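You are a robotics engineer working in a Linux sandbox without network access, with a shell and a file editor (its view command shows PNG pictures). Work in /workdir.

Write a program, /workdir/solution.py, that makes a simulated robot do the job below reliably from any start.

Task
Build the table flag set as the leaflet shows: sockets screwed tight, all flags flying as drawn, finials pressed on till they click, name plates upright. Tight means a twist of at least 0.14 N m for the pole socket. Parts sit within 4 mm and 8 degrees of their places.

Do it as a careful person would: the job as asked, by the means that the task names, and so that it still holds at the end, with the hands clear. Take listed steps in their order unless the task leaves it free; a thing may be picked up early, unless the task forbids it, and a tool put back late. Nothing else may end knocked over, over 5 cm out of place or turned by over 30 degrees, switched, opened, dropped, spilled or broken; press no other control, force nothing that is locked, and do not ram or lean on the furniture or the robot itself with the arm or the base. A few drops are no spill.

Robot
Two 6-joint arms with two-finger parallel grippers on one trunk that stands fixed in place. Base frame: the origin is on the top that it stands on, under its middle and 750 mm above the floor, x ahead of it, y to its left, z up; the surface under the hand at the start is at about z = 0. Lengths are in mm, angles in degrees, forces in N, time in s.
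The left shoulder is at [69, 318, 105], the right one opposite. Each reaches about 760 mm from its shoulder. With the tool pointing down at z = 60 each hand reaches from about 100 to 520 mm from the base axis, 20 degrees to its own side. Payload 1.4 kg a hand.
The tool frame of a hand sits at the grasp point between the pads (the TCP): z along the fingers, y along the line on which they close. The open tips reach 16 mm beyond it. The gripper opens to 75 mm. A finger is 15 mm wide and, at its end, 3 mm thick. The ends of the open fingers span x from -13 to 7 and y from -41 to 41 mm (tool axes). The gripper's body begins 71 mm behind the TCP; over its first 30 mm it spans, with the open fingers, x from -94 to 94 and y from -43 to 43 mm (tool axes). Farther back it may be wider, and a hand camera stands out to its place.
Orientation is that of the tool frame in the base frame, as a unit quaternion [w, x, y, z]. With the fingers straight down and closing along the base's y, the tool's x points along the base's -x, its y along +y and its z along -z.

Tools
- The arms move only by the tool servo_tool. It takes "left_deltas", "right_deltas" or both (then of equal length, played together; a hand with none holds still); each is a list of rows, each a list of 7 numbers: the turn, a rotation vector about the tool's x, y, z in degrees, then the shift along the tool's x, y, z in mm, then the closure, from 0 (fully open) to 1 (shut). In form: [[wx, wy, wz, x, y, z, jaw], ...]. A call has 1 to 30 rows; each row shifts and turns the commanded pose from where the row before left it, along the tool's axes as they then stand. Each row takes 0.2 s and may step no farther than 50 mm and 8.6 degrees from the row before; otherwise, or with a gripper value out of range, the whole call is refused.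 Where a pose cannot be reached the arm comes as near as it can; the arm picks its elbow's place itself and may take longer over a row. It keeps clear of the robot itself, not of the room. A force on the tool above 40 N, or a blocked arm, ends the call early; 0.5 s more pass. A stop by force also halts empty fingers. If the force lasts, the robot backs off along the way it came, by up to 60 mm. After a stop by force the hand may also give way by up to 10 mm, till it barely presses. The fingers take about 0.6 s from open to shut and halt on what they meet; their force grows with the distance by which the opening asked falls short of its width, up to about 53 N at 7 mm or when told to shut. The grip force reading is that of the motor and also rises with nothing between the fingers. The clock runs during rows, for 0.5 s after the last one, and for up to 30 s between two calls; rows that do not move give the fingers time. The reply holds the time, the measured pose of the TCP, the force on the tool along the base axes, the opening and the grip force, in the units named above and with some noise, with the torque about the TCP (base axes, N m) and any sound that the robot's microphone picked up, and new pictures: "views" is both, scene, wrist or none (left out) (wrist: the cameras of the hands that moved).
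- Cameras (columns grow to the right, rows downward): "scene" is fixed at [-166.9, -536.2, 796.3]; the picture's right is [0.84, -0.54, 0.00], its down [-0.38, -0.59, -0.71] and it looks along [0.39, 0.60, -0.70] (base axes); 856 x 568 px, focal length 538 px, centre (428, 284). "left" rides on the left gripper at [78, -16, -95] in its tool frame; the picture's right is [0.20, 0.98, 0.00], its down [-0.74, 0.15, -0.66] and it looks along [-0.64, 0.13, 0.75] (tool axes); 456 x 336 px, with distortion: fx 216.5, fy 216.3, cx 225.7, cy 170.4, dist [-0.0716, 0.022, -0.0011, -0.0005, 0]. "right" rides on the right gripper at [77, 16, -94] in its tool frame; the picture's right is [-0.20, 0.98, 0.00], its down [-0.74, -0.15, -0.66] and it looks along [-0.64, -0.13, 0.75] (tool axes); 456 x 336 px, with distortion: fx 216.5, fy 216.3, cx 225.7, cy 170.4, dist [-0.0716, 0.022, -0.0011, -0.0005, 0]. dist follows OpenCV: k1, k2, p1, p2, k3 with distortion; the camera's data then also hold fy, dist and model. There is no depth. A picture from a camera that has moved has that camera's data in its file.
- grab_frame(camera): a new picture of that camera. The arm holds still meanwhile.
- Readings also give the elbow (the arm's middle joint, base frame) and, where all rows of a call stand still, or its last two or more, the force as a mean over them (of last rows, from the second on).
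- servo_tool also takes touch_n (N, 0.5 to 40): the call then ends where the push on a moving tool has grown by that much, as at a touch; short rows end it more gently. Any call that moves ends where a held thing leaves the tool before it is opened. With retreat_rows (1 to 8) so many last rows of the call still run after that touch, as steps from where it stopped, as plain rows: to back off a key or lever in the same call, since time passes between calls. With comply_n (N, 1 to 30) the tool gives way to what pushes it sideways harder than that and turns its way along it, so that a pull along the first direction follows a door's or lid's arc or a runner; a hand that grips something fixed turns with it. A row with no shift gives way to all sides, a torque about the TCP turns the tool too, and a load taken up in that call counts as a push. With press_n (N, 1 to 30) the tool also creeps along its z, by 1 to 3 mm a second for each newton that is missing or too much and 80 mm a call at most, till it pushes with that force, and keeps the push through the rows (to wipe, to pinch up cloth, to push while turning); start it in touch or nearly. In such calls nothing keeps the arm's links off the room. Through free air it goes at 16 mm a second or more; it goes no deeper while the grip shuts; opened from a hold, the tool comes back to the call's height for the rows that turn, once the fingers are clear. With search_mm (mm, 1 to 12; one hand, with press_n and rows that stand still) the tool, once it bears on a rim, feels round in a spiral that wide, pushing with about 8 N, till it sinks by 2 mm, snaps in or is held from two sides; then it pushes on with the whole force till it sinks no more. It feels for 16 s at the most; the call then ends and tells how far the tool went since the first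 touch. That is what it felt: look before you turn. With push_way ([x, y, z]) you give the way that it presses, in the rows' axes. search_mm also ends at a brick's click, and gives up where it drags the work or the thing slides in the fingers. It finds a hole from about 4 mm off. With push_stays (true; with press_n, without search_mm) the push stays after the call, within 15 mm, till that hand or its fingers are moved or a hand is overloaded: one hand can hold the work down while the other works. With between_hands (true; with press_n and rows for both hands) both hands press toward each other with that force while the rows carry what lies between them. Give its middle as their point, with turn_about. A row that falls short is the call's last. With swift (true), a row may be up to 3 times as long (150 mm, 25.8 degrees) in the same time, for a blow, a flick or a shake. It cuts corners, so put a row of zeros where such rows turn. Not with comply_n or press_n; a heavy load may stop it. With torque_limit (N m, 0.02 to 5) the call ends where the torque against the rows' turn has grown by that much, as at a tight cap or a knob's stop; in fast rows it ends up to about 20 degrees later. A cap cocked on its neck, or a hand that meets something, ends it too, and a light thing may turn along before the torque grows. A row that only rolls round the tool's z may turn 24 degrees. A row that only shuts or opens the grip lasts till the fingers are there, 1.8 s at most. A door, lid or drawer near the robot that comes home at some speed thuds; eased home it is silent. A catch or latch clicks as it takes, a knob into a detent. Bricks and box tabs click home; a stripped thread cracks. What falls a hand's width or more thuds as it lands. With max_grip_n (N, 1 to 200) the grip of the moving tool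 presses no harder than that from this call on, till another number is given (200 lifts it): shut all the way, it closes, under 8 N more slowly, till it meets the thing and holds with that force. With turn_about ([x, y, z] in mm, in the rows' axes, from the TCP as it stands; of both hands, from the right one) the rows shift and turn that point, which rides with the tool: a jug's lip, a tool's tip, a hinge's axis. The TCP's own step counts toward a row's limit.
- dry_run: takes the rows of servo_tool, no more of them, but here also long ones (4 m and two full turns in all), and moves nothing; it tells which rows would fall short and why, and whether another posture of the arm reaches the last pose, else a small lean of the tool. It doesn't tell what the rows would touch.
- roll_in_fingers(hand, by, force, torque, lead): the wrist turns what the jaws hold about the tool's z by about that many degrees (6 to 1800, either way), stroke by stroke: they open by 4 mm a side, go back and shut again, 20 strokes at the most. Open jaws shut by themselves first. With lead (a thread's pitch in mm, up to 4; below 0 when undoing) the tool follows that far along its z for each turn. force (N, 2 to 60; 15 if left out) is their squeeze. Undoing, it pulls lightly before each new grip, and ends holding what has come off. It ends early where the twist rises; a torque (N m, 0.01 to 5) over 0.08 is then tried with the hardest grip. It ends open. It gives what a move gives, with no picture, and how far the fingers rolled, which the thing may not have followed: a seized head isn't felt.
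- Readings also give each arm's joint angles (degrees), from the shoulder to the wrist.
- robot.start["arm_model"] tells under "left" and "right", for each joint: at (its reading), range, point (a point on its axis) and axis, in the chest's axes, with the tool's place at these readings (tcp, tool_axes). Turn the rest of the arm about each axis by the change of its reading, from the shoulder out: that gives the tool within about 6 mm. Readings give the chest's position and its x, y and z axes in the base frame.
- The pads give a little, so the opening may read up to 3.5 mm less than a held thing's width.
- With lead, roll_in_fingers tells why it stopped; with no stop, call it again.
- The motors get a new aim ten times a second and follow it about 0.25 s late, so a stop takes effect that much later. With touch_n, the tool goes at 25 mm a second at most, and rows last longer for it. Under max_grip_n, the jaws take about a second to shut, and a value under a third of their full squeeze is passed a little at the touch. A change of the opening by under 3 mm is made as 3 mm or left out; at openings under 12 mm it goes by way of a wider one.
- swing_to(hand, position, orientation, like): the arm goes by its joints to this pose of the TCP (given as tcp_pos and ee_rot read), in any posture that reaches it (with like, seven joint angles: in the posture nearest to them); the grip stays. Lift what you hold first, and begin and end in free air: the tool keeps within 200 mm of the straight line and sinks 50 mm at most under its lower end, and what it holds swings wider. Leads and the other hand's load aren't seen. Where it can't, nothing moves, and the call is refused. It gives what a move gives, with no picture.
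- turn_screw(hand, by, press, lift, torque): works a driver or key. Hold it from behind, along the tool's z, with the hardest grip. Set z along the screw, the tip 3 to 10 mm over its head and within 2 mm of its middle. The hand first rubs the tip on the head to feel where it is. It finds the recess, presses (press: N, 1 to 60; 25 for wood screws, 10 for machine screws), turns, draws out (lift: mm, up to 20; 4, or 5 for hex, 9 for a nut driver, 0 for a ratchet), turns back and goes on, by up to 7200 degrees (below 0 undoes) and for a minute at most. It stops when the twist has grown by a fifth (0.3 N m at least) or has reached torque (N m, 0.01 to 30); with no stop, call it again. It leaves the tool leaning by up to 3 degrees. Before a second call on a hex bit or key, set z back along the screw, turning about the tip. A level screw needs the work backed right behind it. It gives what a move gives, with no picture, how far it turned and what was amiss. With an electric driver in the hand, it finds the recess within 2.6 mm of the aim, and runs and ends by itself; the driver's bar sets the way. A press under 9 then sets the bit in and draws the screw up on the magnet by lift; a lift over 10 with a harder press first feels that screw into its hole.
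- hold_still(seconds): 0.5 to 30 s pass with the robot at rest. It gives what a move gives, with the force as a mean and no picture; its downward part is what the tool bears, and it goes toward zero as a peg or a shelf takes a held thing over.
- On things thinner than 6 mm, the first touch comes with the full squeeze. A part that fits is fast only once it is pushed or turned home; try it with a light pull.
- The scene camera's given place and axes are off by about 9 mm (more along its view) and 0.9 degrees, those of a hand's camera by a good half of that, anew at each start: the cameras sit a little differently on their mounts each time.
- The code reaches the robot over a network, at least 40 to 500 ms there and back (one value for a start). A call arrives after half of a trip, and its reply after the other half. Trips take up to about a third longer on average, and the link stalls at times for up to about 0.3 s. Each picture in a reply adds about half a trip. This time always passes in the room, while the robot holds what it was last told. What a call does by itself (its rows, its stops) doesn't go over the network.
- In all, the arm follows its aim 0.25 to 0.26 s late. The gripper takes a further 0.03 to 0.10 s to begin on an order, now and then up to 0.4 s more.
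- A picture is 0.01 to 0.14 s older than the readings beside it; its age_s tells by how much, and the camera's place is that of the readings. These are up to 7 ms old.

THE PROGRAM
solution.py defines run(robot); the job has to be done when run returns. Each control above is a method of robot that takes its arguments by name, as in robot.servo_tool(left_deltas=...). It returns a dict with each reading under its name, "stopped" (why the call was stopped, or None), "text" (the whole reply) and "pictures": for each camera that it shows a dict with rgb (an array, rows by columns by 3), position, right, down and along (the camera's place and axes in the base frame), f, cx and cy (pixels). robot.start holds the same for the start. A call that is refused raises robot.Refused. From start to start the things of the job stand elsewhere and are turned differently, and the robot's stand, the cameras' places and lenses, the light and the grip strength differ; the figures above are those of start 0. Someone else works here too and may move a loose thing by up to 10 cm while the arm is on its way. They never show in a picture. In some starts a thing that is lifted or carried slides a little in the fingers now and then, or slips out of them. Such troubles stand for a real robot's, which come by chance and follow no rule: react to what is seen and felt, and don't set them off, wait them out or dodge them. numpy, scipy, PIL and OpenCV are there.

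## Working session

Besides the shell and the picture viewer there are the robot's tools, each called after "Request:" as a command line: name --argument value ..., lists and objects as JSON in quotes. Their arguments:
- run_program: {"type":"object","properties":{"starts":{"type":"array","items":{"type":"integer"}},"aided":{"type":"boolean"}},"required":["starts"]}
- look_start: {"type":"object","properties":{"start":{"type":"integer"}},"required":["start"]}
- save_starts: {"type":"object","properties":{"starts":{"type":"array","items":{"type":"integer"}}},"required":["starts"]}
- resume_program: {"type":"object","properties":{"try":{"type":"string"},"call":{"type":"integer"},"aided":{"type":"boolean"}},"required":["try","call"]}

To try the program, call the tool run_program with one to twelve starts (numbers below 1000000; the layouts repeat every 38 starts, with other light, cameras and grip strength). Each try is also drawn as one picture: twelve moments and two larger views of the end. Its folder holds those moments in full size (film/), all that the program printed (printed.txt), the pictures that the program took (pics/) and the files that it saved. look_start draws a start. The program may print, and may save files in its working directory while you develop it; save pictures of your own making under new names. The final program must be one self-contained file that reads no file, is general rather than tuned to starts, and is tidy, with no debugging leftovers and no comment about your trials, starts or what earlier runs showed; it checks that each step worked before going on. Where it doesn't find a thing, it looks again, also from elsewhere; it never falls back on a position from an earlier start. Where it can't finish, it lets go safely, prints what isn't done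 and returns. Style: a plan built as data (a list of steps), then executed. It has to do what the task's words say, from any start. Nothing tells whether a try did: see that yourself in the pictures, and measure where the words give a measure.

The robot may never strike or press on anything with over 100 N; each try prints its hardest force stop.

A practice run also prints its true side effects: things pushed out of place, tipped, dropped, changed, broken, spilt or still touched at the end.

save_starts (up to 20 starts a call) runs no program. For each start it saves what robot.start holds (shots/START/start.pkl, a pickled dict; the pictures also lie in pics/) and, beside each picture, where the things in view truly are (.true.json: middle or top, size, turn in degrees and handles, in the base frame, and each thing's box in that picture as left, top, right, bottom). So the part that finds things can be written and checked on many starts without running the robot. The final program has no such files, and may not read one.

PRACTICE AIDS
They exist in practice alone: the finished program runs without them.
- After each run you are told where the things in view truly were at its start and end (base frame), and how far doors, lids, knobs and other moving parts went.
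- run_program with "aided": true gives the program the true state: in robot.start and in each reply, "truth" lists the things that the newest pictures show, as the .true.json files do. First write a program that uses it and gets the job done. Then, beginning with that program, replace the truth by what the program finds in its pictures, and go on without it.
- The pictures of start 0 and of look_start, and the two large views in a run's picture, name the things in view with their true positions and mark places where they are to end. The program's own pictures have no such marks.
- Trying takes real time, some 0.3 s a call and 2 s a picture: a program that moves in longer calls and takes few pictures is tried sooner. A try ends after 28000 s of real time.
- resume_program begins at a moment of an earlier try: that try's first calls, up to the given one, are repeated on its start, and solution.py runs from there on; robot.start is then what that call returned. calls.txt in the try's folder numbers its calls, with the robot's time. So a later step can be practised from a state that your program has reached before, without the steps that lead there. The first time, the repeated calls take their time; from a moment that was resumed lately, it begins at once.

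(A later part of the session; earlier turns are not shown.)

View /workdir/v/a.png

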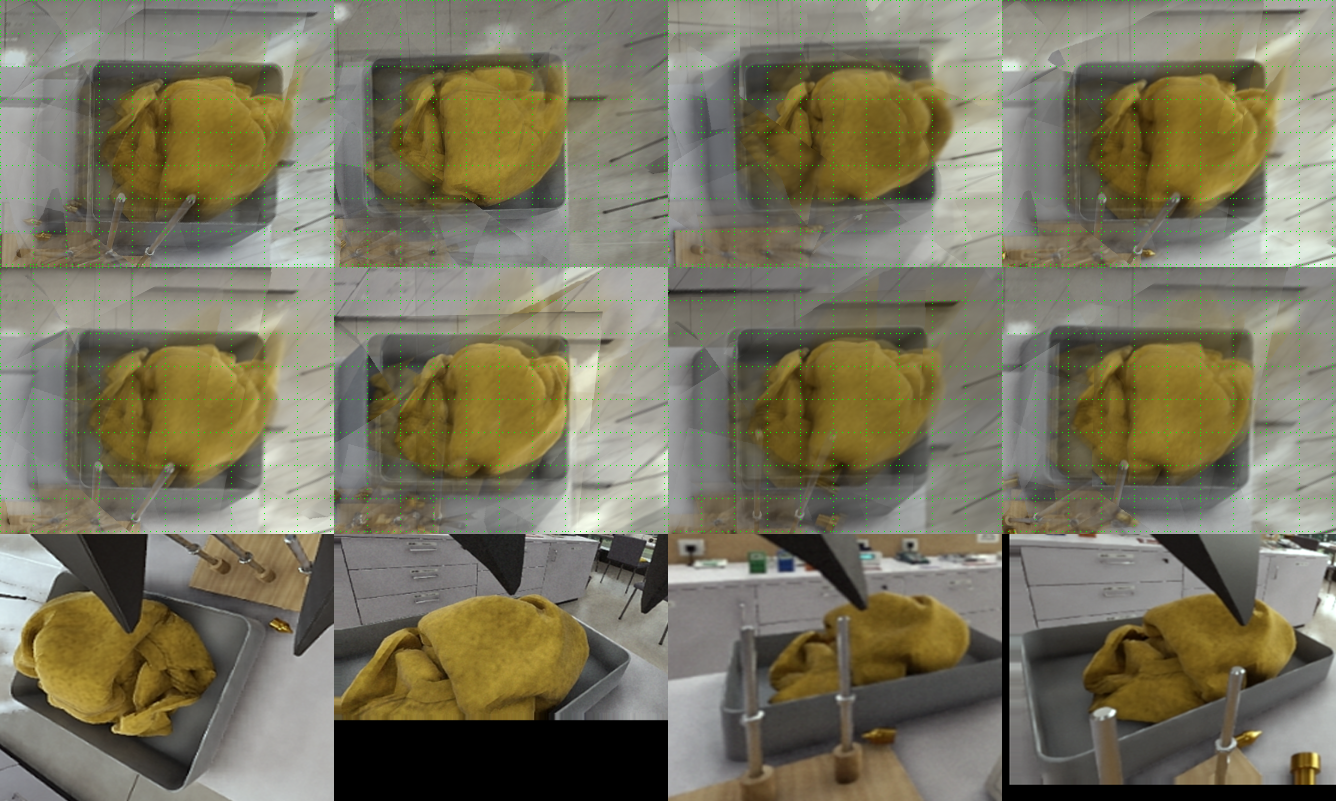

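```bash
cd /workdir; cat > t17.py <<'E'
from lg import *
from shapefit import *
from t11 import go
from mont import mont
F={**pickle.load(open('v/found0.pkl','rb'))[0],**pickle.load(open('v/found1.pkl','rb'))[0]}
rng=np.random.default_rng(0); ims=[]; trays=[]; poles=[]; plates=[]
HEAP=Solid([(15+a*np.cos(t),b*np.sin(t),z) for z,a,b in ((45,130,95),(90,110,85),(140,50,45)) for t in np.radians(range(0,360,30))])
for run in RUNS:
    V,T,P,B=calibrated(run); Sv=V[:28]; bs=[p for n,p in F[run] if n=='board']; bs=[p@turn(Z,180*(abs(heading(p))>90)) for p in bs]; fb,pb=sorted(bs,key=lambda p:p[1,3])
    Q=P[(P[:,2]>15)&(P[:,2]<450)&(P[:,0]>380)&(P[:,0]<800)&(abs(P[:,1])<600)]
    tri=Q[rng.integers(len(Q),size=(3000,3))]; n=unit(np.cross(tri[:,1]-tri[:,0],tri[:,2]-tri[:,0])); inl=(np.abs(Q@n.T-(n*tri[:,0]).sum(1))<4)&(np.abs(n[:,2])<.6)&(length(n)>.5)
    q=Q[inl[:,inl.sum(0).argmax()]]; c=q.mean(0); n=np.linalg.svd(q-c)[2][2]; n*=-np.sign(n[0]); a=unit(np.cross(UP,n)); u=np.cross(n,a)
    foot=c-u*c[2]/u[2]; print(run,len(Q),len(q),'foot',foot,'n',n,'across',np.percentile((q-foot)@a,[0,100]),'up',np.percentile((q-foot)@u,[0,100]))
    Lf=pose(np.column_stack([a,u,n]),foot)
    if len(ims)<3:
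        gx,gy=np.meshgrid(np.arange(-300,300,1.8),np.arange(420,-60,-1.8)); pts=carry(Lf,np.dstack([gx,gy,gx*0]).reshape(-1,3)).reshape(gx.shape+(3,)); acc=0;nn=1e-9
        for v in Sv: px=v.pixels(pts); w=sample(v.open,px)*(200/length(pts-v.camera[:3,3]))**2; acc=acc+sample(v.rgb,px)*v.gains*w[...,None]; nn=nn+w
        im=np.ascontiguousarray(np.clip(acc/nn[...,None],0,255).astype(np.uint8)[...,::-1]); im[11::56,::6]=(0,255,0); im[::6,::56]=(0,255,0); ims.append(im)
    sp=colour_spots(Sv,'brass',95,170,(100,100),(800,900))[0]; vs=best_views(Sv,sp,100,9)
    fs=[fit_outline([box((-145,145),(-110,110),(0,60),'tray')],shift(sp[0]+dx,sp[1]+dy),vs,(20,20,2,.3,.3,5),[(HEAP,shift(sp[0]-15,sp[1]))],reaches=(12,8,5,3,2)) for dx in (-40,-15,10) for dy in (-25,0,25)]
    f=max(fs,key=lambda f:f.support); print('   tray',round(f.support,2),(inverse(pb)@f.pose)[:3,3],heading(inverse(pb)@f.pose).round(1),sp-f.pose[:3,3]); trays.append(dict(views=vs,T=f.pose,blockers=[(HEAP,f.pose)]))
    for x,y in HOLDERS:
        p=pb@shift(x,y,8); vs=best_views(V,p[:3,3]+(0,0,90),50,6); bl=[(POLE_BOARD.solids[k],pb) for k in (1,2,3)]
        f=fit_outline(POLE.solids,p,vs,(2,2,2,2,2,.1),bl,reaches=(5,3,2)); poles.append(dict(views=vs,T=f.pose,blockers=bl)); print('   pole',round(f.support,2),offset(f.pose,p),end='')
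    print()
    for k,(x,y) in zip(PLATES,RACKS):
        p=fb@shift(x,y,8); vs=best_views(V,p[:3,3]+(0,0,20),30,6); bl=[(s,fb) for s in FLAG_BOARD.solids[4:]]+[(k.solids[0],fb@shift(0,-145-y,8))]
        f=fit_outline(k.solids,p,vs,(2,2,2,2,2,2),bl,reaches=(5,3,2)); plates.append(dict(views=vs,T=f.pose,blockers=bl)); print('   plate',round(f.support,2),untwist(inverse(p)@f.pose),end='')
    print()
    for v in V: v.maps={}
p=go(lambda p:[box((-p[0],p[0]),(-p[1],p[1]),(0,p[2]),'tray')],[145,110,60],trays,(5,5,1,.3,.3,2),8,6)
p2=go(lambda p:[lathe([(0,p[0]),(p[1],p[0])],'steel'),lathe([(p[2],p[4]),(p[3],p[4])],'steel')],[4,158,72,76,7],poles,(2,2,.3,2,2,.1),8,2)
p3=go(lambda p:[box((-p[0],p[0]),(-p[1],p[1]),(0,p[2]),'steel')],[45,2,34],plates,(2,2,.3,2,2,2),6,1)
ims.append(cv2.resize(draw(trays[0]['views'][0],[([box((-p[0],p[0]),(-p[1],p[1]),(0,p[2]),'tray')],trays[0]['T'])],334,'auto'),(334,267)))
sol=[lathe([(0,p2[0]),(p2[1],p2[0])],'steel'),lathe([(p2[2],p2[4]),(p2[3],p2[4])],'steel')]
for it in poles[1::6]: ims.append(draw(it['views'][0],[(sol,it['T'])],334,'auto',it['blockers']))
cv2.imwrite('v/a.png',np.vstack([np.hstack(ims[:4]),np.hstack(ims[4:8])]))
E
python t17.py
```

```text
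010_start1 279 224 foot [508.75  90.26   0.  ] n [-0.87  0.03  0.5 ] across [-210.6   684.38] up [ 20.79 295.27]
   tray 0.7 [119.57 244.86   6.03] -0.3 [ -1.89 -21.02  91.75]
   pole 0.84 [ 0.86  0.08  1.23  0.4  -0.08 -0.  ]   pole 0.79 [ 1.53 -0.49 -0.22  0.44 -0.57 -0.  ]   pole 0.76 [-0.04 -0.15  0.65  0.34 -0.21 -0.  ]
   plate 0.71 [-0.99 -0.07 -0.44  0.51  0.1   0.  ]   plate 0.89 [-0.5  -0.99  0.62 -1.2  -0.02  0.17]
010_start3 431 393 foot [439.19  34.15   0.  ] n [-0.87 -0.07  0.5 ] across [-160.92  239.78] up [ 17.16 303.21]
   tray 0.7 [123.22 245.38   0.06] -0.0 [  6.83 -12.82  91.69]
   pole 0.58 [ 1.56  0.04  0.91 -0.2  -0.41 -0.  ]   pole 0.85 [-0.54  0.12  0.84  0.17  0.16 -0.  ]   pole 0.81 [-0.16 -0.5  -0.56  0.14 -0.05 -0.  ]
   plate 0.91 [-0.13 -0.39 -0.23  0.38  0.1  -0.02]   plate 0.96 [-0.83 -0.77 -0.91  0.61  0.42 -0.27]
011_start7 262 229 foot [499.43 -33.77   0.  ] n [-0.87 -0.04  0.49] across [-147.29  361.67] up [ 16.79 299.11]
   tray 0.61 [123.21 249.07   0.45] 0.3 [ -9.75 -19.83  94.18]
   pole 0.75 [ 0.31  0.05  0.01  0.35 -0.05  0.  ]   pole 0.76 [ 0.26 -0.1   0.22  0.26 -0.11  0.01]   pole 0.8 [ 0.55 -0.07  0.45  0.2  -0.53  0.  ]
   plate 0.59 [ 0.93  0.17  0.12 -0.55  0.27 -0.66]   plate 0.87 [ 0.68 -0.65  0.39 -1.49 -0.2  -0.  ]
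011_start12 323 249 foot [496.47  84.72   0.  ] n [-0.87 -0.01  0.5 ] across [-200.02  684.43] up [ 15.93 299.23]
   tray 0.6 [121.39 246.15  -1.16] -0.0 [ -4.82 -23.27 100.15]
   pole 0.62 [ 0.81 -2.74  0.49 -0.76 -0.25  0.  ]   pole 0.65 [-0.28 -4.11  0.89 -2.12  0.08  0.  ]   pole 0.67 [-0.35 -1.9  -0.04 -1.07  2.06  0.01]
   plate 0.78 [-0.25 -0.54 -1.38 -0.57  0.1   0.04]   plate 0.93 [ 0.18  0.26 -0.3  -0.17  0.55  0.04]
011_start18 237 186 foot [491.42  59.72   0.  ] n [-0.87  0.01  0.5 ] across [-213.52  381.79] up [ 16.58 297.01]
   tray 0.53 [122.44 243.56   2.12] -0.3 [-11.23 -23.76  95.72]
   pole 0.73 [-0.54  0.41  1.44  0.4  -0.08 -0.  ]   pole 0.79 [-0.4   0.89  0.43  0.34 -0.1   0.  ]   pole 0.77 [-0.48  0.48  1.52  0.25 -0.12  0.  ]
   plate 0.82 [-1.62  0.07 -0.81 -0.93  0.46 -0.37]   plate 0.94 [-1.05 -0.09 -0.68 -1.09  0.23 -0.11]
011_start25 267 255 foot [449.75 169.07   0.  ] n [-0.86 -0.    0.51] across [-207.06  185.79] up [ 24.96 292.06]
   tray 0.64 [124.19 244.44  11.87] 0.5 [ -6.68 -15.    92.52]
   pole 0.6 [ 2.05 -3.87  2.65 -1.65 -1.17 -0.  ]   pole 0.63 [-0.25 -3.93  0.53 -1.21  0.14 -0.  ]   pole 0.62 [ 0.04 -2.6   1.07 -0.98  0.19 -0.  ]
   plate 0.9 [ 0.24  0.77 -1.57  1.5  -0.17  0.3 ]   plate 0.97 [ 0.23  0.93 -0.72  1.68  0.19  0.12]
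011_start34 290 235 foot [492.64 132.26   0.  ] n [-0.87 -0.02  0.5 ] across [-209.7   256.62] up [ 18.09 298.65]
   tray 0.62 [125.45 247.64  -0.62] -0.3 [ -1.54 -20.34  93.31]
   pole 0.67 [-0.68 -0.52  0.33  0.01  0.15  0.  ]   pole 0.7 [-0.39 -0.44  0.45  0.22 -0.18  0.  ]   pole 0.73 [ 0.01  0.33  1.78  0.35 -0.24 -0.  ]
   plate 0.83 [ 1.18 -1.53 -3.06 -0.46  0.32 -0.01]   plate 0.92 [ 1.51 -1.15 -0.95 -0.14 -1.44  1.04]
011_start36 336 283 foot [452.12  52.58   0.  ] n [-0.87  0.02  0.5 ] across [-220.18  650.86] up [ 14.96 301.34]
   tray 0.61 [125.59 246.96  -5.12] -0.1 [ -8.67 -24.15  97.82]
   pole 0.68 [-1.36  0.21  1.58  0.32  0.63 -0.  ]   pole 0.79 [-0.95  0.13  1.88  0.46  0.39  0.  ]   pole 0.74 [-0.47  0.13  1.25  0.52  0.07 -0.  ]
   plate 0.88 [ 1.19 -0.01  0.32 -0.81  0.21 -0.08]   plate 0.97 [ 1.06 -0.21 -0.31 -1.21  0.12 -0.02]
[145.6  109.54  60.75] [0.18 0.11 0.24] 0.55
[  3.84 157.64  72.35  77.12   6.47] [0.01 0.11 0.12 0.12 0.03] 0.57
[44.62  1.86 34.48] [0.07 0.05 0.16] 0.5
```

View /workdir/v/a.png

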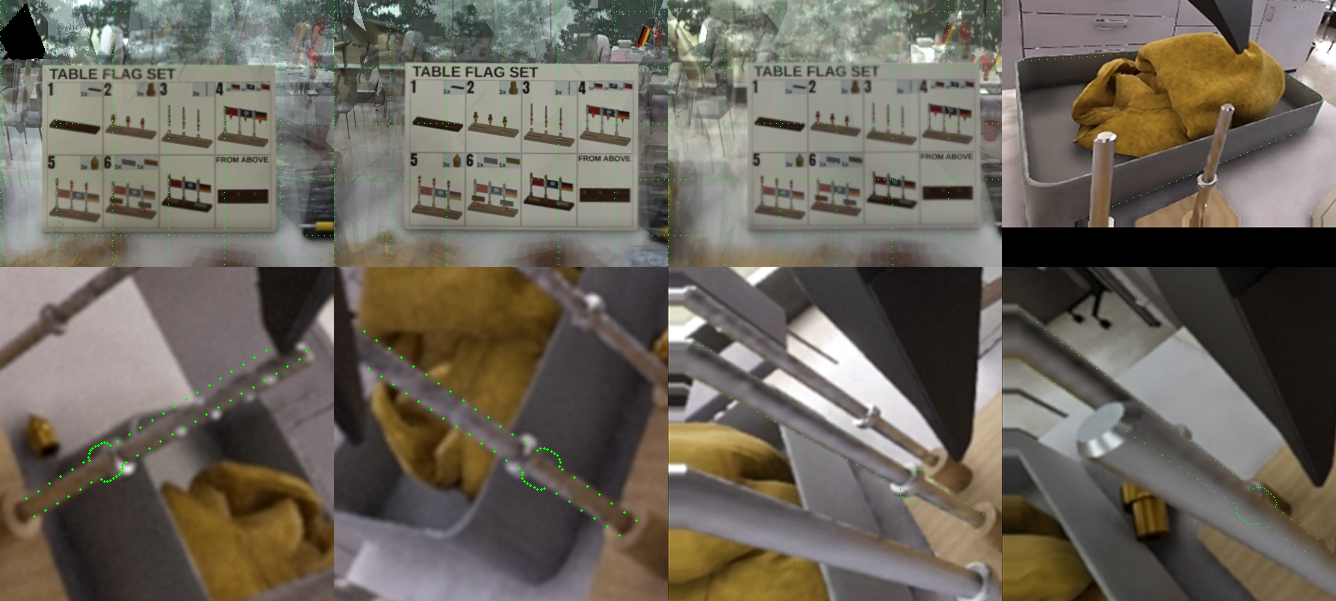

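```bash
cd /workdir; cat > t17.py <<'E'
from lg import *
from shapefit import *
from t11 import go
from mont import mont
F={**pickle.load(open('v/found0.pkl','rb'))[0],**pickle.load(open('v/found1.pkl','rb'))[0]}
poles=[]; ims=[]
mk=lambda p:[lathe([(0,p[0]),(p[1]-1,p[0]),(p[1],p[0]-.8)],'steel'),lathe([(p[2],p[4]),(p[3],p[4])],'steel')]
for run in RUNS:
    V,T,P,B=calibrated(run); bs=[p for n,p in F[run] if n=='board']; bs=[p@turn(Z,180*(abs(heading(p))>90)) for p in bs]; fb,pb=sorted(bs,key=lambda p:p[1,3])
    for x,y in HOLDERS:
        p=pb@shift(x,y,8); vs=best_views(V,p[:3,3]+(0,0,90),50,6); bl=[(POLE_BOARD.solids[k],pb) for k in (1,2,3)]
        f=fit_outline(mk([3.9,158,80,84,6.8])[:1],p,vs,(2,2,2,2,2,.1),bl,reaches=(5,3,2))
        if f.support<.7: continue
        poles.append(dict(views=vs,T=f.pose,blockers=bl))
        v=min(vs,key=lambda v:length(v.camera[:3,3]-p[:3,3]-(0,0,90))/length((v.camera[:3,3]-p[:3,3]-(0,0,90))[:2])**.6)
        a=unit(np.cross(v.camera[:3,3]-p[:3,3],f.pose[:3,2])); gs,gz=np.meshgrid(np.arange(-14,14,1/3),np.arange(170,0,-1/3))
        im=np.ascontiguousarray(sample(v.rgb,v.pixels(f.pose[:3,3]+gs[...,None]*a+gz[...,None]*f.pose[:3,2]))[...,::-1]); im[::30,::8]=(0,255,0); ims.append(im)
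for c in (76,79,82): go(mk,[3.9,158,c,c+4,6.8],poles,(2,2,.3,2,2,.1),6,2)
cv2.imwrite('v/a.png',np.hstack(ims[:15]))
E
python t17.py
```

```text
[  3.8  158.01  77.51  81.28   6.39] [0.01 0.13 0.13 0.13 0.03] 0.56
[  3.83 158.24  78.6   82.94   6.39] [0.01 0.13 0.13 0.13 0.03] 0.54
[  3.82 158.24  82.    85.57   6.29] [0.01 0.13 0.13 0.13 0.03] 0.56
```

View /workdir/v/a.png

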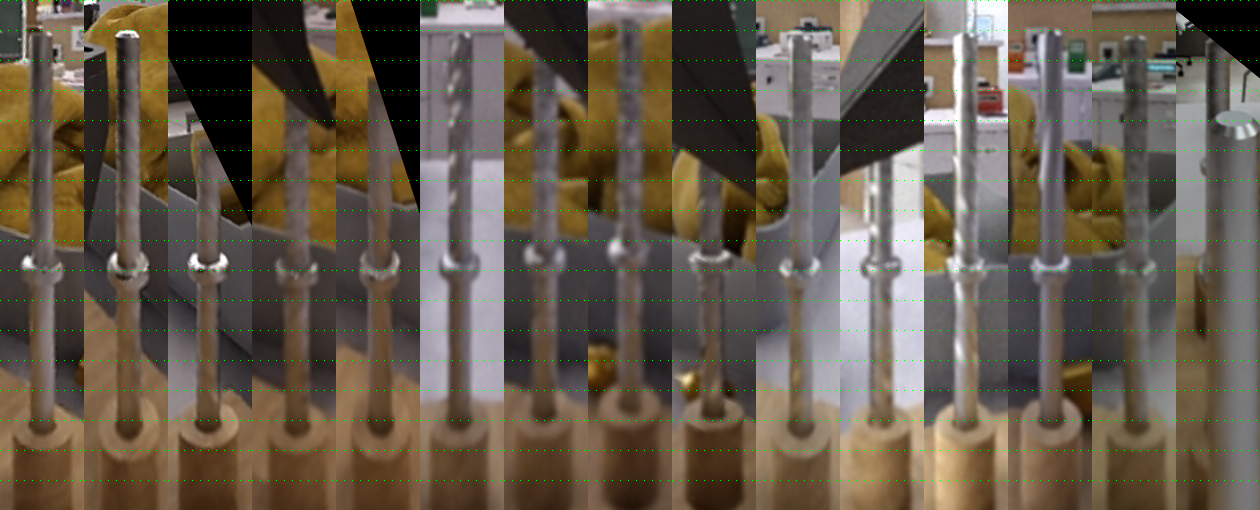

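```bash
cd /workdir
python - <<'E'
s=open('/workdir/src/h_parts.py').read()
s=s.replace("18.0, 31.0, 28.0, 8.0, 36.0","18.0, 31.0, 28.0, 8.0, 34.0")
s=s.replace('''POLE = Kind("pole", [lathe([(0, 4), (158, 4)], "steel"), lathe([(72, 7), (76, 7)], "steel")])''','''POLE = Kind("pole", [lathe([(0, 3.85), (157, 3.85), (158, 3.1)], "steel"), lathe([(78.6, 6.4), (82.8, 6.4)], "steel")])''')
s=s.replace("box((-45, 45), (-2, 2), (0, 34)","box((-44.7, 44.7), (-1.9, 1.9), (0, 34.2)")
s+='''
HEAP = Solid([(15 + long * np.cos(a), wide * np.sin(a), z) for z, long, wide in ((45, 135, 100), (95, 120, 90), (150, 60, 50))
              for a in np.radians(range(0, 360, 30))])
TRAY = Kind("laundry tray", [box((-145.5, 145.5), (-109.5, 109.5), (0, 61), "grey"), HEAP])
LEAFLET = Kind("leaflet", [box((-230, 230), (0, 325), (-25, 3))])
'''
open('/workdir/src/h_parts.py','w').write(s)

s=open('/workdir/src/h_search.py').read()
s=s.replace("[other for other in others if other.kind.colours and SLAB not in other.kind.solids]","[other for other in others if other.kind in SHOWY]")
s=s.replace("def best_views(","SHOWY = (BASE, SOCKET, FINIAL, TRAY, *FLAGS, *PLATES)\n\n\ndef best_views(")
s=s.replace("""    near = [other for other in others if other.distance(carry(start, [kind.middle]))[0] < 200]
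""","""    near = [other for other in others if other.distance(carry(start, [kind.middle]))[0] < 200 and other.kind is not LEAFLET]
""")
s+='''

def find_tray(views):
    """The tray of laundry, if there is one: its heap shows by its colour, its walls by their edges."""
    for spot in colour_spots(views, "brass", 95, 170, (60, -900), (800, 900))[:1]:
        near, heap = best_views(views, spot, 100, 9), [(HEAP, shift(spot[0] - 10, spot[1] + 15))]
        fits = [fit_outline(TRAY.solids[:1], shift(spot[0] + x, spot[1] + y), near, (20, 20, 2, 0.3, 0.3, 5), heap, (12, 8, 5, 3, 2))
                for x, y in zip(*grid((-15, 5, 25), (0, 20, 40)))]
        yield Thing(TRAY, max(fits, key=lambda fit: fit.support).pose)


def find_leaflet(points):
    """The leaflet, as the steep plane that holds most of the matched points beyond the work."""
    points = points[(points[:, 2] > 15) & (points[:, 2] < 400) & (points[:, 0] > 330) & (points[:, 0] < 800) & (np.abs(points[:, 1]) < 650)]
    if len(points) < 30:
        return
    a, b, c = points[np.random.default_rng(0).integers(len(points), size=(3, 3000))]
    normals = unit(np.cross(b - a, c - a))
    on = (np.abs(points @ normals.T - (normals * a).sum(1)) < 4) & (np.abs(normals[:, 2]) < 0.7) & (length(normals) > 0.5)
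    points = points[on[:, on.sum(0).argmax()]]
    middle = points.mean(0)
    front = np.linalg.svd(points - middle, full_matrices=False)[2][2]
    front *= -np.sign(front[0])
    across = unit(np.cross(UP, front))
    up = np.cross(front, across)
    along = (points - middle) @ across
    along = along[np.abs(along - np.median(along)) < 300]
    yield Thing(LEAFLET, pose(np.column_stack([across, up, front]), middle + across * np.percentile(along, (2, 98)).mean() - up * middle[2] / up[2]))


def levelling(flat_things):
    """The change of frame that puts the feet of these things on z = 0."""
    feet = np.concatenate([carry(thing.pose, np.column_stack(grid((-1, 1), (-1, 1), [0])) * thing.kind.size * 0.4) for thing in flat_things])
    slope_x, slope_y, height = np.linalg.lstsq(np.column_stack([feet[:, :2], np.ones(len(feet))]), feet[:, 2], rcond=None)[0]
    return twist((0, 0, -height, -np.degrees(slope_y), np.degrees(slope_x), 0))
'''
open('/workdir/src/h_search.py','w').write(s)

s=open('/workdir/src/f_arm.py').read()
old=s[s.index("    def settle(self"):s.index("    def set_opening")]
new='''    def settle(self, goal, within=0.8, tries=3):
        """Brings the tool to a pose in free air, shaking the joints loose from their friction."""
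        wanted, lead = self.build.read_joints(self.line(self.tool, goal, [1])[0], 0), self.leads.mean(0)
        for _ in range(tries):
            if self.miss(goal) < within:
                break
            self.servo(wanted + lead + np.outer((1.5, -1.1, 0.7, -0.3, 0), SHAKE))
            self.way, lead = np.zeros(6), lead + 0.8 * (wanted - self.read)
            self.leads = self.leads + 0.6 * (lead - self.leads.mean(0))

    def creep(self, goal, within=0.8, tries=2, free=True):
        """Mends what is left of a miss without shaking."""
        for _ in range(tries):
            if self.miss(goal) > within:
                self.follow(self.line(self.tool, goal, [1, 1]), free)

'''
s=s.replace(old,new).replace("ROW_MM, ROW_DEGREES","SHAKE = np.array([0.35, 0.65, -0.45, -0.5, -0.55, 0.45])\nROW_MM, ROW_DEGREES",1)
old=s[s.index("    def hand(self"):]
new='''    def hand(self, width, load=True):
        """The balls of the gripper and of what it holds, in tool axes."""
        balls = gripper_balls(self.side, width)
        if load and self.held is not None:
            balls = np.concatenate([balls, moved_balls(inverse(self.grasp), self.held.kind.balls)])
        return balls
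'''
s=s.replace(old,new)
s=s.replace("""        self.width, self.force = reply""","""        if self.held is not None:
            self.held.pose = self.tool @ inverse(self.grasp)
        self.width, self.force = reply""")
open('/workdir/src/f_arm.py','w').write(s)
E
sed -n '/def look_at/,$p' src/i_cell.py | head -5; cat runs/011_start7/calls.txt | head -12; python - <<'E'
import pickle
L=pickle.load(open('/workdir/runs/011_start7/log.pkl','rb')); print(L['calls'][10][2]['text']); print(list(L['calls'][10][2].keys()))
E
```

```text
    def look_at(self, point, distance, arms=None, skip=(), apart_from=(), elevation=55):
        """A picture of a point from about that distance, from another side than the given views."""
        choices = []
        for arm in arms or [a for a in self.arms if a is not self.busy]:
            count = 1500
1 2.2 s servo_tool
2 3.0 s swing_to
3 5.2 s servo_tool
4 6.0 s swing_to
5 8.6 s servo_tool
6 11.4 s servo_tool
7 12.2 s servo_tool
8 15.1 s servo_tool
9 15.9 s servo_tool
10 19.9 s servo_tool
11 20.7 s servo_tool
12 24.4 s servo_tool
clock: 20.7
left_tcp_pos: [283.4, 442.3, 238.2]
left_ee_rot: [-0.162, 0.579, 0.748, 0.282]
left_wrist_force: [0.6, 1.5, 0.1]
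left_mean force: [-0.21, 0.48, 0.58]
left_wrist_torque: [-0.02, -0.09, -0.02]
left_gripper_width: 74.9
left_grasp_force: 0.2
left_joint angles: [-1.7, -12.0, 0.0, 103.3, 81.1, 127.4, -79.8]
left_elbow: [25.2, 299.1, 363.0]
right_tcp_pos: [273.6, -421.4, 337.5]
right_ee_rot: [0.42, 0.231, 0.871, -0.111]
right_wrist_force: [0.7, -1.1, 0.0]
right_mean force: [0.35, -1.04, 0.06]
right_wrist_torque: [-0.1, 0.01, -0.01]
right_gripper_width: 74.9
right_grasp_force: 0.1
right_joint angles: [-29.5, -25.5, 0.0, 84.3, 69.7, 90.2, 0.2]
right_elbow: [-20.9, -254.1, 342.9]
left joints allow a turn about the tool's z of: [30.0, -210.0]
chest position: [0.1, -0.1, 105.0]
chest axes: [[1.0, 0.0, 0.0], [0.0, 1.0, 0.0], [0.0, 0.0, 1.0]]
['stopped', 'text', 'clock', 'left_tcp_pos', 'left_ee_rot', 'left_wrist_force', 'left_mean force', 'left_wrist_torque', 'left_gripper_width', 'left_grasp_force', 'left_joint angles', 'left_elbow', 'right_tcp_pos', 'right_ee_rot', 'right_wrist_force', 'right_mean force', 'right_wrist_torque', 'right_gripper_width', 'right_grasp_force', 'right_joint angles', 'right_elbow', "left joints allow a turn about the tool's z of", 'chest position', 'chest axes', 'truth']
```

```bash
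cd /workdir; cat > src/j_moves.py <<'E'


# ---------------------------------------------------------------- choosing how to hold and move a part

APPROACH = 40.0  # the straight last stretch to a grip, along the fingers
NEEDED = 4.0  # the least room for the hand at its work; the fingertips may come nearer


class Grips:
    """The ways to hold a kind of part: the tool's poses in the part's frame, and what each costs.

    The pads meet the part at (x, 0, height), depth beyond the TCP. The tool leans by tilt from the part's z, toward a heading."""

    def __init__(self, kind, width, opening, force, cost, xs, heights, headings, tilts, depths, tip_room=0.3):
        self.kind, self.width, self.opening, self.force, self.tip_room = kind, width, opening, force, tip_room
        x, height, towards, tilt, depth = grid(xs, heights, headings, tilts, depths)
        tools = shift(x, 0, height) @ turn(Z, towards) @ turn(Y, 180 - tilt) @ shift(0.3 * (TIP - depth), 0, -depth)
        part, free = Thing(kind, np.eye(4)), np.ones(len(tools), bool)
        for gap, back in ((width, 0), (opening, 0), (opening, 12), (opening, 30)):
            balls = moved_balls(tools[free] @ shift(z=-back), gripper_balls(1, gap))
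            room = part.distance(balls[..., :3].reshape(-1, 3)).reshape(balls.shape[:2]) - balls[..., 3]
            free[free] = (room.min(1) > -0.45) & (room[:, 2 * len(FINGER_BALLS):].min(1) > 5)
        self.tools, self.costs = tools[free], (cost(x, height, tilt, depth) + np.zeros(len(x)))[free]


@dataclass
class Move:
    cost: float
    arm: Arm
    grips: Grips
    grasp: np.ndarray
    goal: np.ndarray


def work_hand(arm, grips):
    """The gripper's balls as it opens for a grip, shrunk toward the tips by what these may come nearer."""
    balls = arm.hand(grips.opening, load=False)
    balls[:, 3] -= np.interp(balls[:, 2], (-30, 5), (0, NEEDED - grips.tip_room))
    return balls


def reach_costs(arm, tools, rise):
    """What it costs to come near the joints' limits at these tool poses, on the way in and above them."""
    leeway = np.min([arm.leeway(arm.solve(T)) for T in (tools, tools @ shift(z=-APPROACH), shift(z=rise) @ tools)], 0)
    return np.where(leeway > 2.5, 2 * ramp(leeway, 16, 2) ** 2, np.inf)


def room_costs(space, tools, rise):
    """What it costs to come near the things round about at these tool poses, on the way in and above them."""
    costs = np.zeros(len(tools))
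    for T in (tools, tools @ shift(z=-APPROACH / 2), tools @ shift(z=-APPROACH), shift(z=rise / 2) @ tools, shift(z=rise) @ tools):
        alive = np.flatnonzero(np.isfinite(costs))
        if len(alive):
            room = space.clearance(np.nan_to_num(space.arm.solve(T[alive])))
            costs[alive] = np.maximum(costs[alive], np.where(room > NEEDED, 3 * ramp(room, 16, NEEDED) ** 2, np.inf))
    return costs


def pick_options(cell, arm, thing, grips, rise, skip=()):
    """The grips, cheapest first, by which an arm can take a thing and lift it by rise, with their costs."""
    tools = thing.pose @ grips.tools
    costs = grips.costs + reach_costs(arm, tools, rise) + 6 * np.abs(tools[:, 2, Y]) ** 2
    low = moved_balls(tools, work_hand(arm, grips)[::3])
    alive = np.flatnonzero(np.isfinite(costs) & ((low[..., 2] - low[..., 3]).min(1) > NEEDED))
    alive = alive[np.argsort(costs[alive])][:900]
    costs[alive] += room_costs(cell.space(arm, work_hand(arm, grips), [thing, *skip]), tools[alive], rise)
    alive = alive[np.argsort(costs[alive])]
    alive = alive[np.isfinite(costs[alive])][:400]
    return grips.tools[alive], costs[alive]


def cheapest_move(cell, arm, thing, grips, grasps, costs, goals, goal_costs, rise, skip=()):
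    """The best pair of one of the grasps and one of the goals, where the thing comes down from rise above it."""
    if not len(grasps) or not len(goals):
        return None
    goal, grasp = grid(np.arange(len(goals)), np.arange(len(grasps)))
    totals = costs[grasp] + (goal_costs + np.zeros(len(goals)))[goal]
    order, space, best = np.argsort(totals, kind="stable"), cell.space(arm, work_hand(arm, grips), [thing, *skip]), None
    for pairs in np.array_split(order, len(order) // 3000 + 1):
        if best is not None and totals[pairs[0]] > best.cost - 0.3:
            break
        tools = goals[goal[pairs]] @ grasps[grasp[pairs]]
        sums = totals[pairs] + reach_costs(arm, tools, rise)
        low = moved_balls(tools, space.hand[::3])
        alive = np.flatnonzero(np.isfinite(sums) & ((low[..., 2] - low[..., 3]).min(1) > NEEDED))
        for batch in np.array_split(alive[np.argsort(sums[alive])], len(alive) // 150 + 1):
            if not len(batch) or best is not None and sums[batch[0]] > best.cost - 0.3:
                break
            full = sums[batch] + room_costs(space, tools[batch], rise)
            if full.min() < (np.inf if best is None else best.cost):
                pair = pairs[batch[full.argmin()]]
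                best = Move(full.min(), arm, grips, grasps[grasp[pair]], goals[goal[pair]])
    return best


def cheapest(moves):
    return min((move for move in moves if move is not None), key=lambda move: move.cost, default=None)


def all_round(at, step=15):
    """A pose, turned to every heading about its own z."""
    return at @ turn(Z, np.arange(0, 360, step))


def squared_up(T):
    """The pose of a round part, turned about its own z till its y is level."""
    return T @ turn(Z, np.degrees(np.arctan2(T[2, Y], T[2, X]))) if lean(T) > 20 else T
E
python - <<'E'
s=open('/workdir/src/i_cell.py').read()
old=s[s.index("    def space(self"):s.index("    def park(self")]
new='''    def space(self, arm, hand=None, skip=()):
        """The arm's room once the other arm is parked, unless that one is busy where it is."""
        other = self.other(arm)
        things = [thing for thing in self.things if thing not in skip and thing is not arm.held and thing is not other.held]
        posture = other.joints if other is self.busy else mirrored(PARKED, other.side)
        return Space(arm, things, other, posture, arm.hand(max(arm.width, arm.opening)) if hand is None else hand)

    def all(self, *kinds):
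        return [thing for thing in self.things if thing.kind in kinds]

    def others(self, *but):
        return [thing for thing in self.things if thing not in but and thing is not UNSEEN]

'''
s=s.replace(old,new).replace("self.space(arm, None if opening is None else max(opening, arm.width))","self.space(arm, None if opening is None else arm.hand(max(opening, arm.width)))")
s=s.replace("        self.busy = None\n","        self.busy, self.views = None, []\n")
old=s[s.index("        for arm, build in zip(self.arms, builds):"):s.index("    def sight_lines")]
new='''        for arm, build in zip(self.arms, builds):
            arm.build = build
            arm.gains = table_gains([arm.place_view(view) for view in views if view.side == arm.side])
        self.views = views
        self.change_frame(np.eye(4))
        return points

    def change_frame(self, change, things=()):
        for arm in self.arms:
            arm.build.root = change @ arm.build.root
            for view in self.views:
                if view.side == arm.side:
                    arm.place_view(view)
        for thing in things:
            thing.pose = change @ thing.pose

'''
s=s.replace(old,new).replace("and gives the views and the matched points","and gives the points of the room that were matched")
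open('/workdir/src/i_cell.py','w').write(s)
E
cat > src/k_stock.py <<'E'


# ---------------------------------------------------------------- taking stock

TABLE = np.array([(0, -750), (580, 750)])
SURE = 0.5  # the score from which a thing counts as found


def look_again(cell, point, views, distance=230):
    """One more view of a point, from a side that the given views don't have, if a camera can get there."""
    try:
        cell.views.append(cell.look_at(point, distance, apart_from=views))
        return cell.views[-1:]
    except Trouble as trouble:
        print(trouble)
        return []


def find_for_sure(cell, kind, count, low, high):
    """So many things of a kind. Where they don't show clearly, the hands look closer, and then all over the area."""
    spots = [np.array([x, y, 10]) for x in np.linspace(low[0], high[0], 4)[1:-1] for y in np.arange(low[1] + 80, high[1], 160)]
    checked, extra = [], []
    for _ in range(len(spots) + 2 * count + 2):
        found = search(kind, cell.views, low, high, cell.others(), count)
        doubtful = [thing.middle() for thing in found if thing.score < SURE]
        if len(found) == count and not doubtful:
            return found
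        fresh = [spot for spot in doubtful if sum(length(spot - old) < 40 for old in checked) < 2] or spots
        if not fresh:
            break
        checked.append(fresh.pop(0))
        extra += look_again(cell, checked[-1], extra[-1:])
    if len(found) < count or found[-1].score < 0.25:
        raise Trouble(f"not every {kind.name} is to be seen")
    return found


def furnish_boards(cell, boards):
    """Tells the two boards apart by what stands on them, and adds them with their poles and plates."""
    def dressed(board, half_turn, kind, loads, places):
        stand = Thing(kind, board.pose @ turn(Z, half_turn), board.score)
        starts = [stand.pose @ shift(x, y, BOARD_TOP) for x, y in places]
        return [stand] + [fit_thing(load, start, best_views(cell.views, carry(start, [load.middle])[0], 40, 7), [stand], (2,) * 6, (5, 3, 2))
                          for load, start in zip(loads, starts)]

    for kind, loads, places in ((FLAG_BOARD, PLATES, RACKS), (POLE_BOARD, (POLE,) * 3, HOLDERS)):
        board, things = max(((board, dressed(board, half_turn, kind, loads, places)) for board in boards for half_turn in (0, 180)),
                            key=lambda choice: sum(thing.score for thing in choice[1]))
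        boards.remove(board)
        cell.things += things


def take_stock(cell):
    """Calibrates the arms, and finds the parts and what stands round them."""
    points = cell.calibrate()
    cell.things += [*find_leaflet(points), *find_tray(cell.views)]
    cell.things += find_for_sure(cell, BASE, 1, *TABLE)
    flags = []
    for _ in FLAGS:
        rest = [kind for kind in FLAGS if kind not in [flag.kind for flag in flags]]
        flags += sorted((flag for kind in rest for flag in search(kind, cell.views, *TABLE, cell.others() + flags)), key=lambda flag: flag.score)[-1:]
    cell.things += flags
    furnish_boards(cell, find_for_sure(cell, BOARD, 2, *TABLE))
    cell.change_frame(levelling(cell.all(BASE, POLE_BOARD, FLAG_BOARD)), cell.others(MAST, *FEET))
    cell.things.remove(UNSEEN)
    middle = cell.all(POLE_BOARD)[0].pose[:2, 3]
    for kind in (SOCKET, FINIAL):
        cell.things += find_for_sure(cell, kind, 3, middle - 250, middle + 250)
    for kind in FLAGS:
        if not any(flag.score > 0.7 * SURE for flag in cell.all(kind)):
            cell.things = cell.others(*cell.all(kind))
            middle = cell.all(FLAG_BOARD)[0].pose[:2, 3]
            cell.things += find_for_sure(cell, kind, 1, middle - 300, middle + 300)
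E
cat > t18.py <<'E'
from lg import *
import time,sys
from truth import things
class Dummy:
    start=pickle.load(open('/workdir/shots/0/start.pkl','rb'))
def offline_cell(run):
    V,T,P,B=calibrated(run); cell=Cell(Dummy()); cell.views=V[:28]
    for a,b in zip(cell.arms,B): a.build=b; a.gains=[v.gains for v in V if v.side==a.side][0]; a.read=mirrored(PARKED,a.side)
    cell.calibrate=lambda:P
    def look_at(point,d,**k):
        rest=[v for v in V[28:] if v not in cell.views]; b=best_views(rest,point,10,1) if rest else []
        print('    look',point.round(),len(b))
        if not b: raise Trouble('')
        return cell.arms[b[0].side<0].place_view(b[0])
    cell.look_at=look_at; return cell,T
if __name__=='__main__':
  out={}
  for run in RUNS[int(sys.argv[1])::2]:
    cell,T=offline_cell(run); t0=time.process_time(); take_stock(cell); base=cell.all(BASE)[0]
    print(run,'cpu',time.process_time()-t0)
    tb=[t for t in T if 'base' in t['name']][0]; G=shift(*tb['centre'][:2])@turn(Z,tb['yaw'])@inverse(base.pose)
    for th in cell.things[3:]:
        key={'Chinese flag':'chinese','German flag':'german t','China plate':'china name','Germany plate':'germany name','pole':'flag pole'}.get(th.kind.name,th.kind.name); c=[t for t in T if key in t['name']]; m=carry(G,[th.middle()])[0]
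        if c: t=min(c,key=lambda t:length(m-t['centre'])); print(f" {th.kind.name[:6]} {th.score:.2f} {length(m-t['centre']):.0f} {lean(th.pose)-t['tilt']:.0f}",end=';')
        else: print(f" {th.kind.name} {th.score:.2f} z{th.pose[2,3]:.1f}",end=';')
    print(); out[run]=[(t.kind.name,t.pose) for t in cell.things[3:]]
  pickle.dump(out,open(f'v/found{sys.argv[1]}.pkl','wb'))
E
(python t18.py 0 > v/o0.txt 2>&1 &) ; sleep 2; python t18.py 1 > v/o1.txt 2>&1; sleep 25; cat v/o0.txt v/o1.txt
```

```text
    look [376. 270.  29.] 1
010_start1 cpu 30.810312211
 leaflet 0.00 z1.7; laundry tray 0.00 z4.8; base 0.74 1 1; office 0.72 7 0; German 0.56 7 0; Chines 0.60 8 -0; flag board 0.73 z-0.7; China  0.40 13 3; German 0.93 10 1; pole b 0.80 3 0; pole 0.93 6 0; pole 0.94 6 0; pole 0.91 5 0; socket 0.75 3 -1; socket 0.69 2 1; socket 0.68 4 0; finial 0.76 2 2; finial 0.63 5 -2; finial 0.58 2 -1;
    look [440. 214.  15.] 1
    look [439. 214.  17.] 1
    look [206.  67.   8.] 1
    look [353.  46.  15.] 1
    look [353.  46.  15.] 1
    look [228. 174.   8.] 1
    look [222. 173.  13.] 1
    look [266. -63.  10.] 1
    look [266.  97.  10.] 1
    look [266. 257.  10.] 0

    look [433. -63.  10.] 1
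    look [433.  97.  10.] 0

    look [433. 257.  10.] 1
011_start7 cpu 27.702951259
 leaflet 0.00 z-1.8; laundry tray 0.00 z0.0; base 0.76 1 0; office 0.63 3 -2; German 0.58 3 0; Chines 0.55 3 -2; flag board 0.78 z-0.4; China  0.30 3 0; German 0.80 3 0; pole board 0.82 z-0.6; pole 0.85 4 0; pole 0.87 4 0; pole 0.91 5 1; socket 0.83 7 1; socket 0.73 3 -0; socket 0.70 4 -1; finial 0.70 2 -0; finial 0.55 2 0; finial 0.31 2 -12;
011_start18 cpu 31.877652233999996
 leaflet 0.00 z0.5; laundry tray 0.00 z-0.3; base 0.72 1 1; Chines 0.67 3 0; office 0.61 2 -1; German 0.69 1 1; flag board 0.75 z-0.5; China  0.23 3 1; German 0.94 3 1; pole b 0.79 6 0; pole 0.88 6 0; pole 0.88 5 0; pole 0.89 6 0; socket 0.71 4 -1; socket 0.62 4 0; socket 0.60 3 0; finial 0.63 7 22; finial 0.57 3 -0; finial 0.53 4 -66;
    look [475. 473.  11.] 1
    look [477. 474.  16.] 1
    look [251. 182.  10.] 1
    look [251. 342.  10.] 1
    look [251. 502.  10.] 1
011_start34 cpu 43.760072367999996
 leaflet 0.00 z-1.6; laundry tray 0.00 z2.4; base 0.62 1 0; Chines 0.60 5 0; German 0.58 4 0; office 0.43 3 0; flag b 0.86 8 0; China  0.38 7 1; German 0.94 5 1; pole board 0.80 z-0.6; pole 0.88 3 0; pole 0.91 3 0; pole 0.91 3 0; socket 0.87 2 0; socket 0.78 2 1; socket 0.53 3 -29; finial 0.85 4 -1; finial 0.69 2 -0; finial 0.69 3 35;
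    look [402. 235.   9.] 1
010_start3 cpu 24.345202367
 leaflet 0.00 z-1.5; laundry tray 0.00 z0.3; base 0.76 1 0; Chines 0.74 1 0; German 0.74 2 0; office 0.65 2 -3; flag board 0.77 z-0.5; China  0.38 3 1; German 0.96 2 0; pole board 0.79 z-0.6; pole 0.76 3 -2; pole 0.92 3 0; pole 0.94 3 0; socket 0.82 2 1; socket 0.75 3 0; socket 0.69 2 0; finial 0.84 1 -1; finial 0.63 3 1; finial 0.53 1 1;
    look [471. 345.   9.] 1
    look [470. 346.  10.] 1
    look [257. 130.  10.] 1
    look [257. 290.  10.] 1
    look [257. 450.  10.] 1
    look [424. 130.  10.] 1
    look [424. 290.  10.] 1
    look [424. 450.  10.] 1
    look [395. 367.  21.] 1
    look [395. 366.  23.] 0

    look [257. 130.  10.] 0

    look [257. 290.  10.] 0

    look [257. 450.  10.] 0

    look [424. 130.  10.] 0

    look [424. 290.  10.] 0

    look [424. 450.  10.] 0

011_start12 cpu 40.491122309999994
 leaflet 0.00 z-1.0; laundry tray 0.00 z-0.3; base 0.80 1 0; Chines 0.81 2 -0; office 0.68 3 0; German 0.66 3 0; flag board 0.81 z-0.7; China  0.34 5 1; German 0.95 4 0; pole b 0.80 3 0; pole 0.87 4 0; pole 0.87 4 0; pole 0.86 4 0; socket 0.86 3 -1; socket 0.80 3 0; socket 0.35 3 1; finial 0.63 3 -2; finial 0.61 3 -8; finial 0.39 78 -73;
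011_start25 cpu 27.040136398
 leaflet 0.00 z1.8; laundry tray 0.00 z3.1; base 0.79 1 0; German 0.61 3 0; Chines 0.48 2 -0; office 0.37 4 3; flag board 0.83 z-1.0; China  0.45 3 1; German 0.98 2 1; pole board 0.82 z-0.3; pole 0.69 8 3; pole 0.68 8 4; pole 0.83 7 1; socket 0.66 3 -1; socket 0.66 8 2; socket 0.56 6 -2; finial 0.74 5 -1; finial 0.64 7 1; finial 0.57 7 -47;
    look [413. 346.  16.] 1
    look [414. 347.  14.] 1
    look [196. 416.  20.] 1
    look [190. 416.   6.] 1
    look [221. 120.  10.] 1
    look [221. 280.  10.] 1
    look [221. 440.  10.] 1
    look [388. 120.  10.] 1
011_start36 cpu 42.032204932
 leaflet 0.00 z-4.1; laundry tray 0.00 z-1.3; base 0.72 1 1; Chines 0.67 6 1; German 0.52 7 1; office 0.63 6 -1; flag board 0.69 z-0.6; China  0.24 8 1; German 0.95 7 0; pole b 0.78 2 0; pole 0.91 3 0; pole 0.87 4 0; pole 0.86 3 0; socket 0.83 2 0; socket 0.58 2 -0; socket 0.57 4 -1; finial 0.60 6 -71; finial 0.60 7 -72; finial 0.51 3 -1;
```

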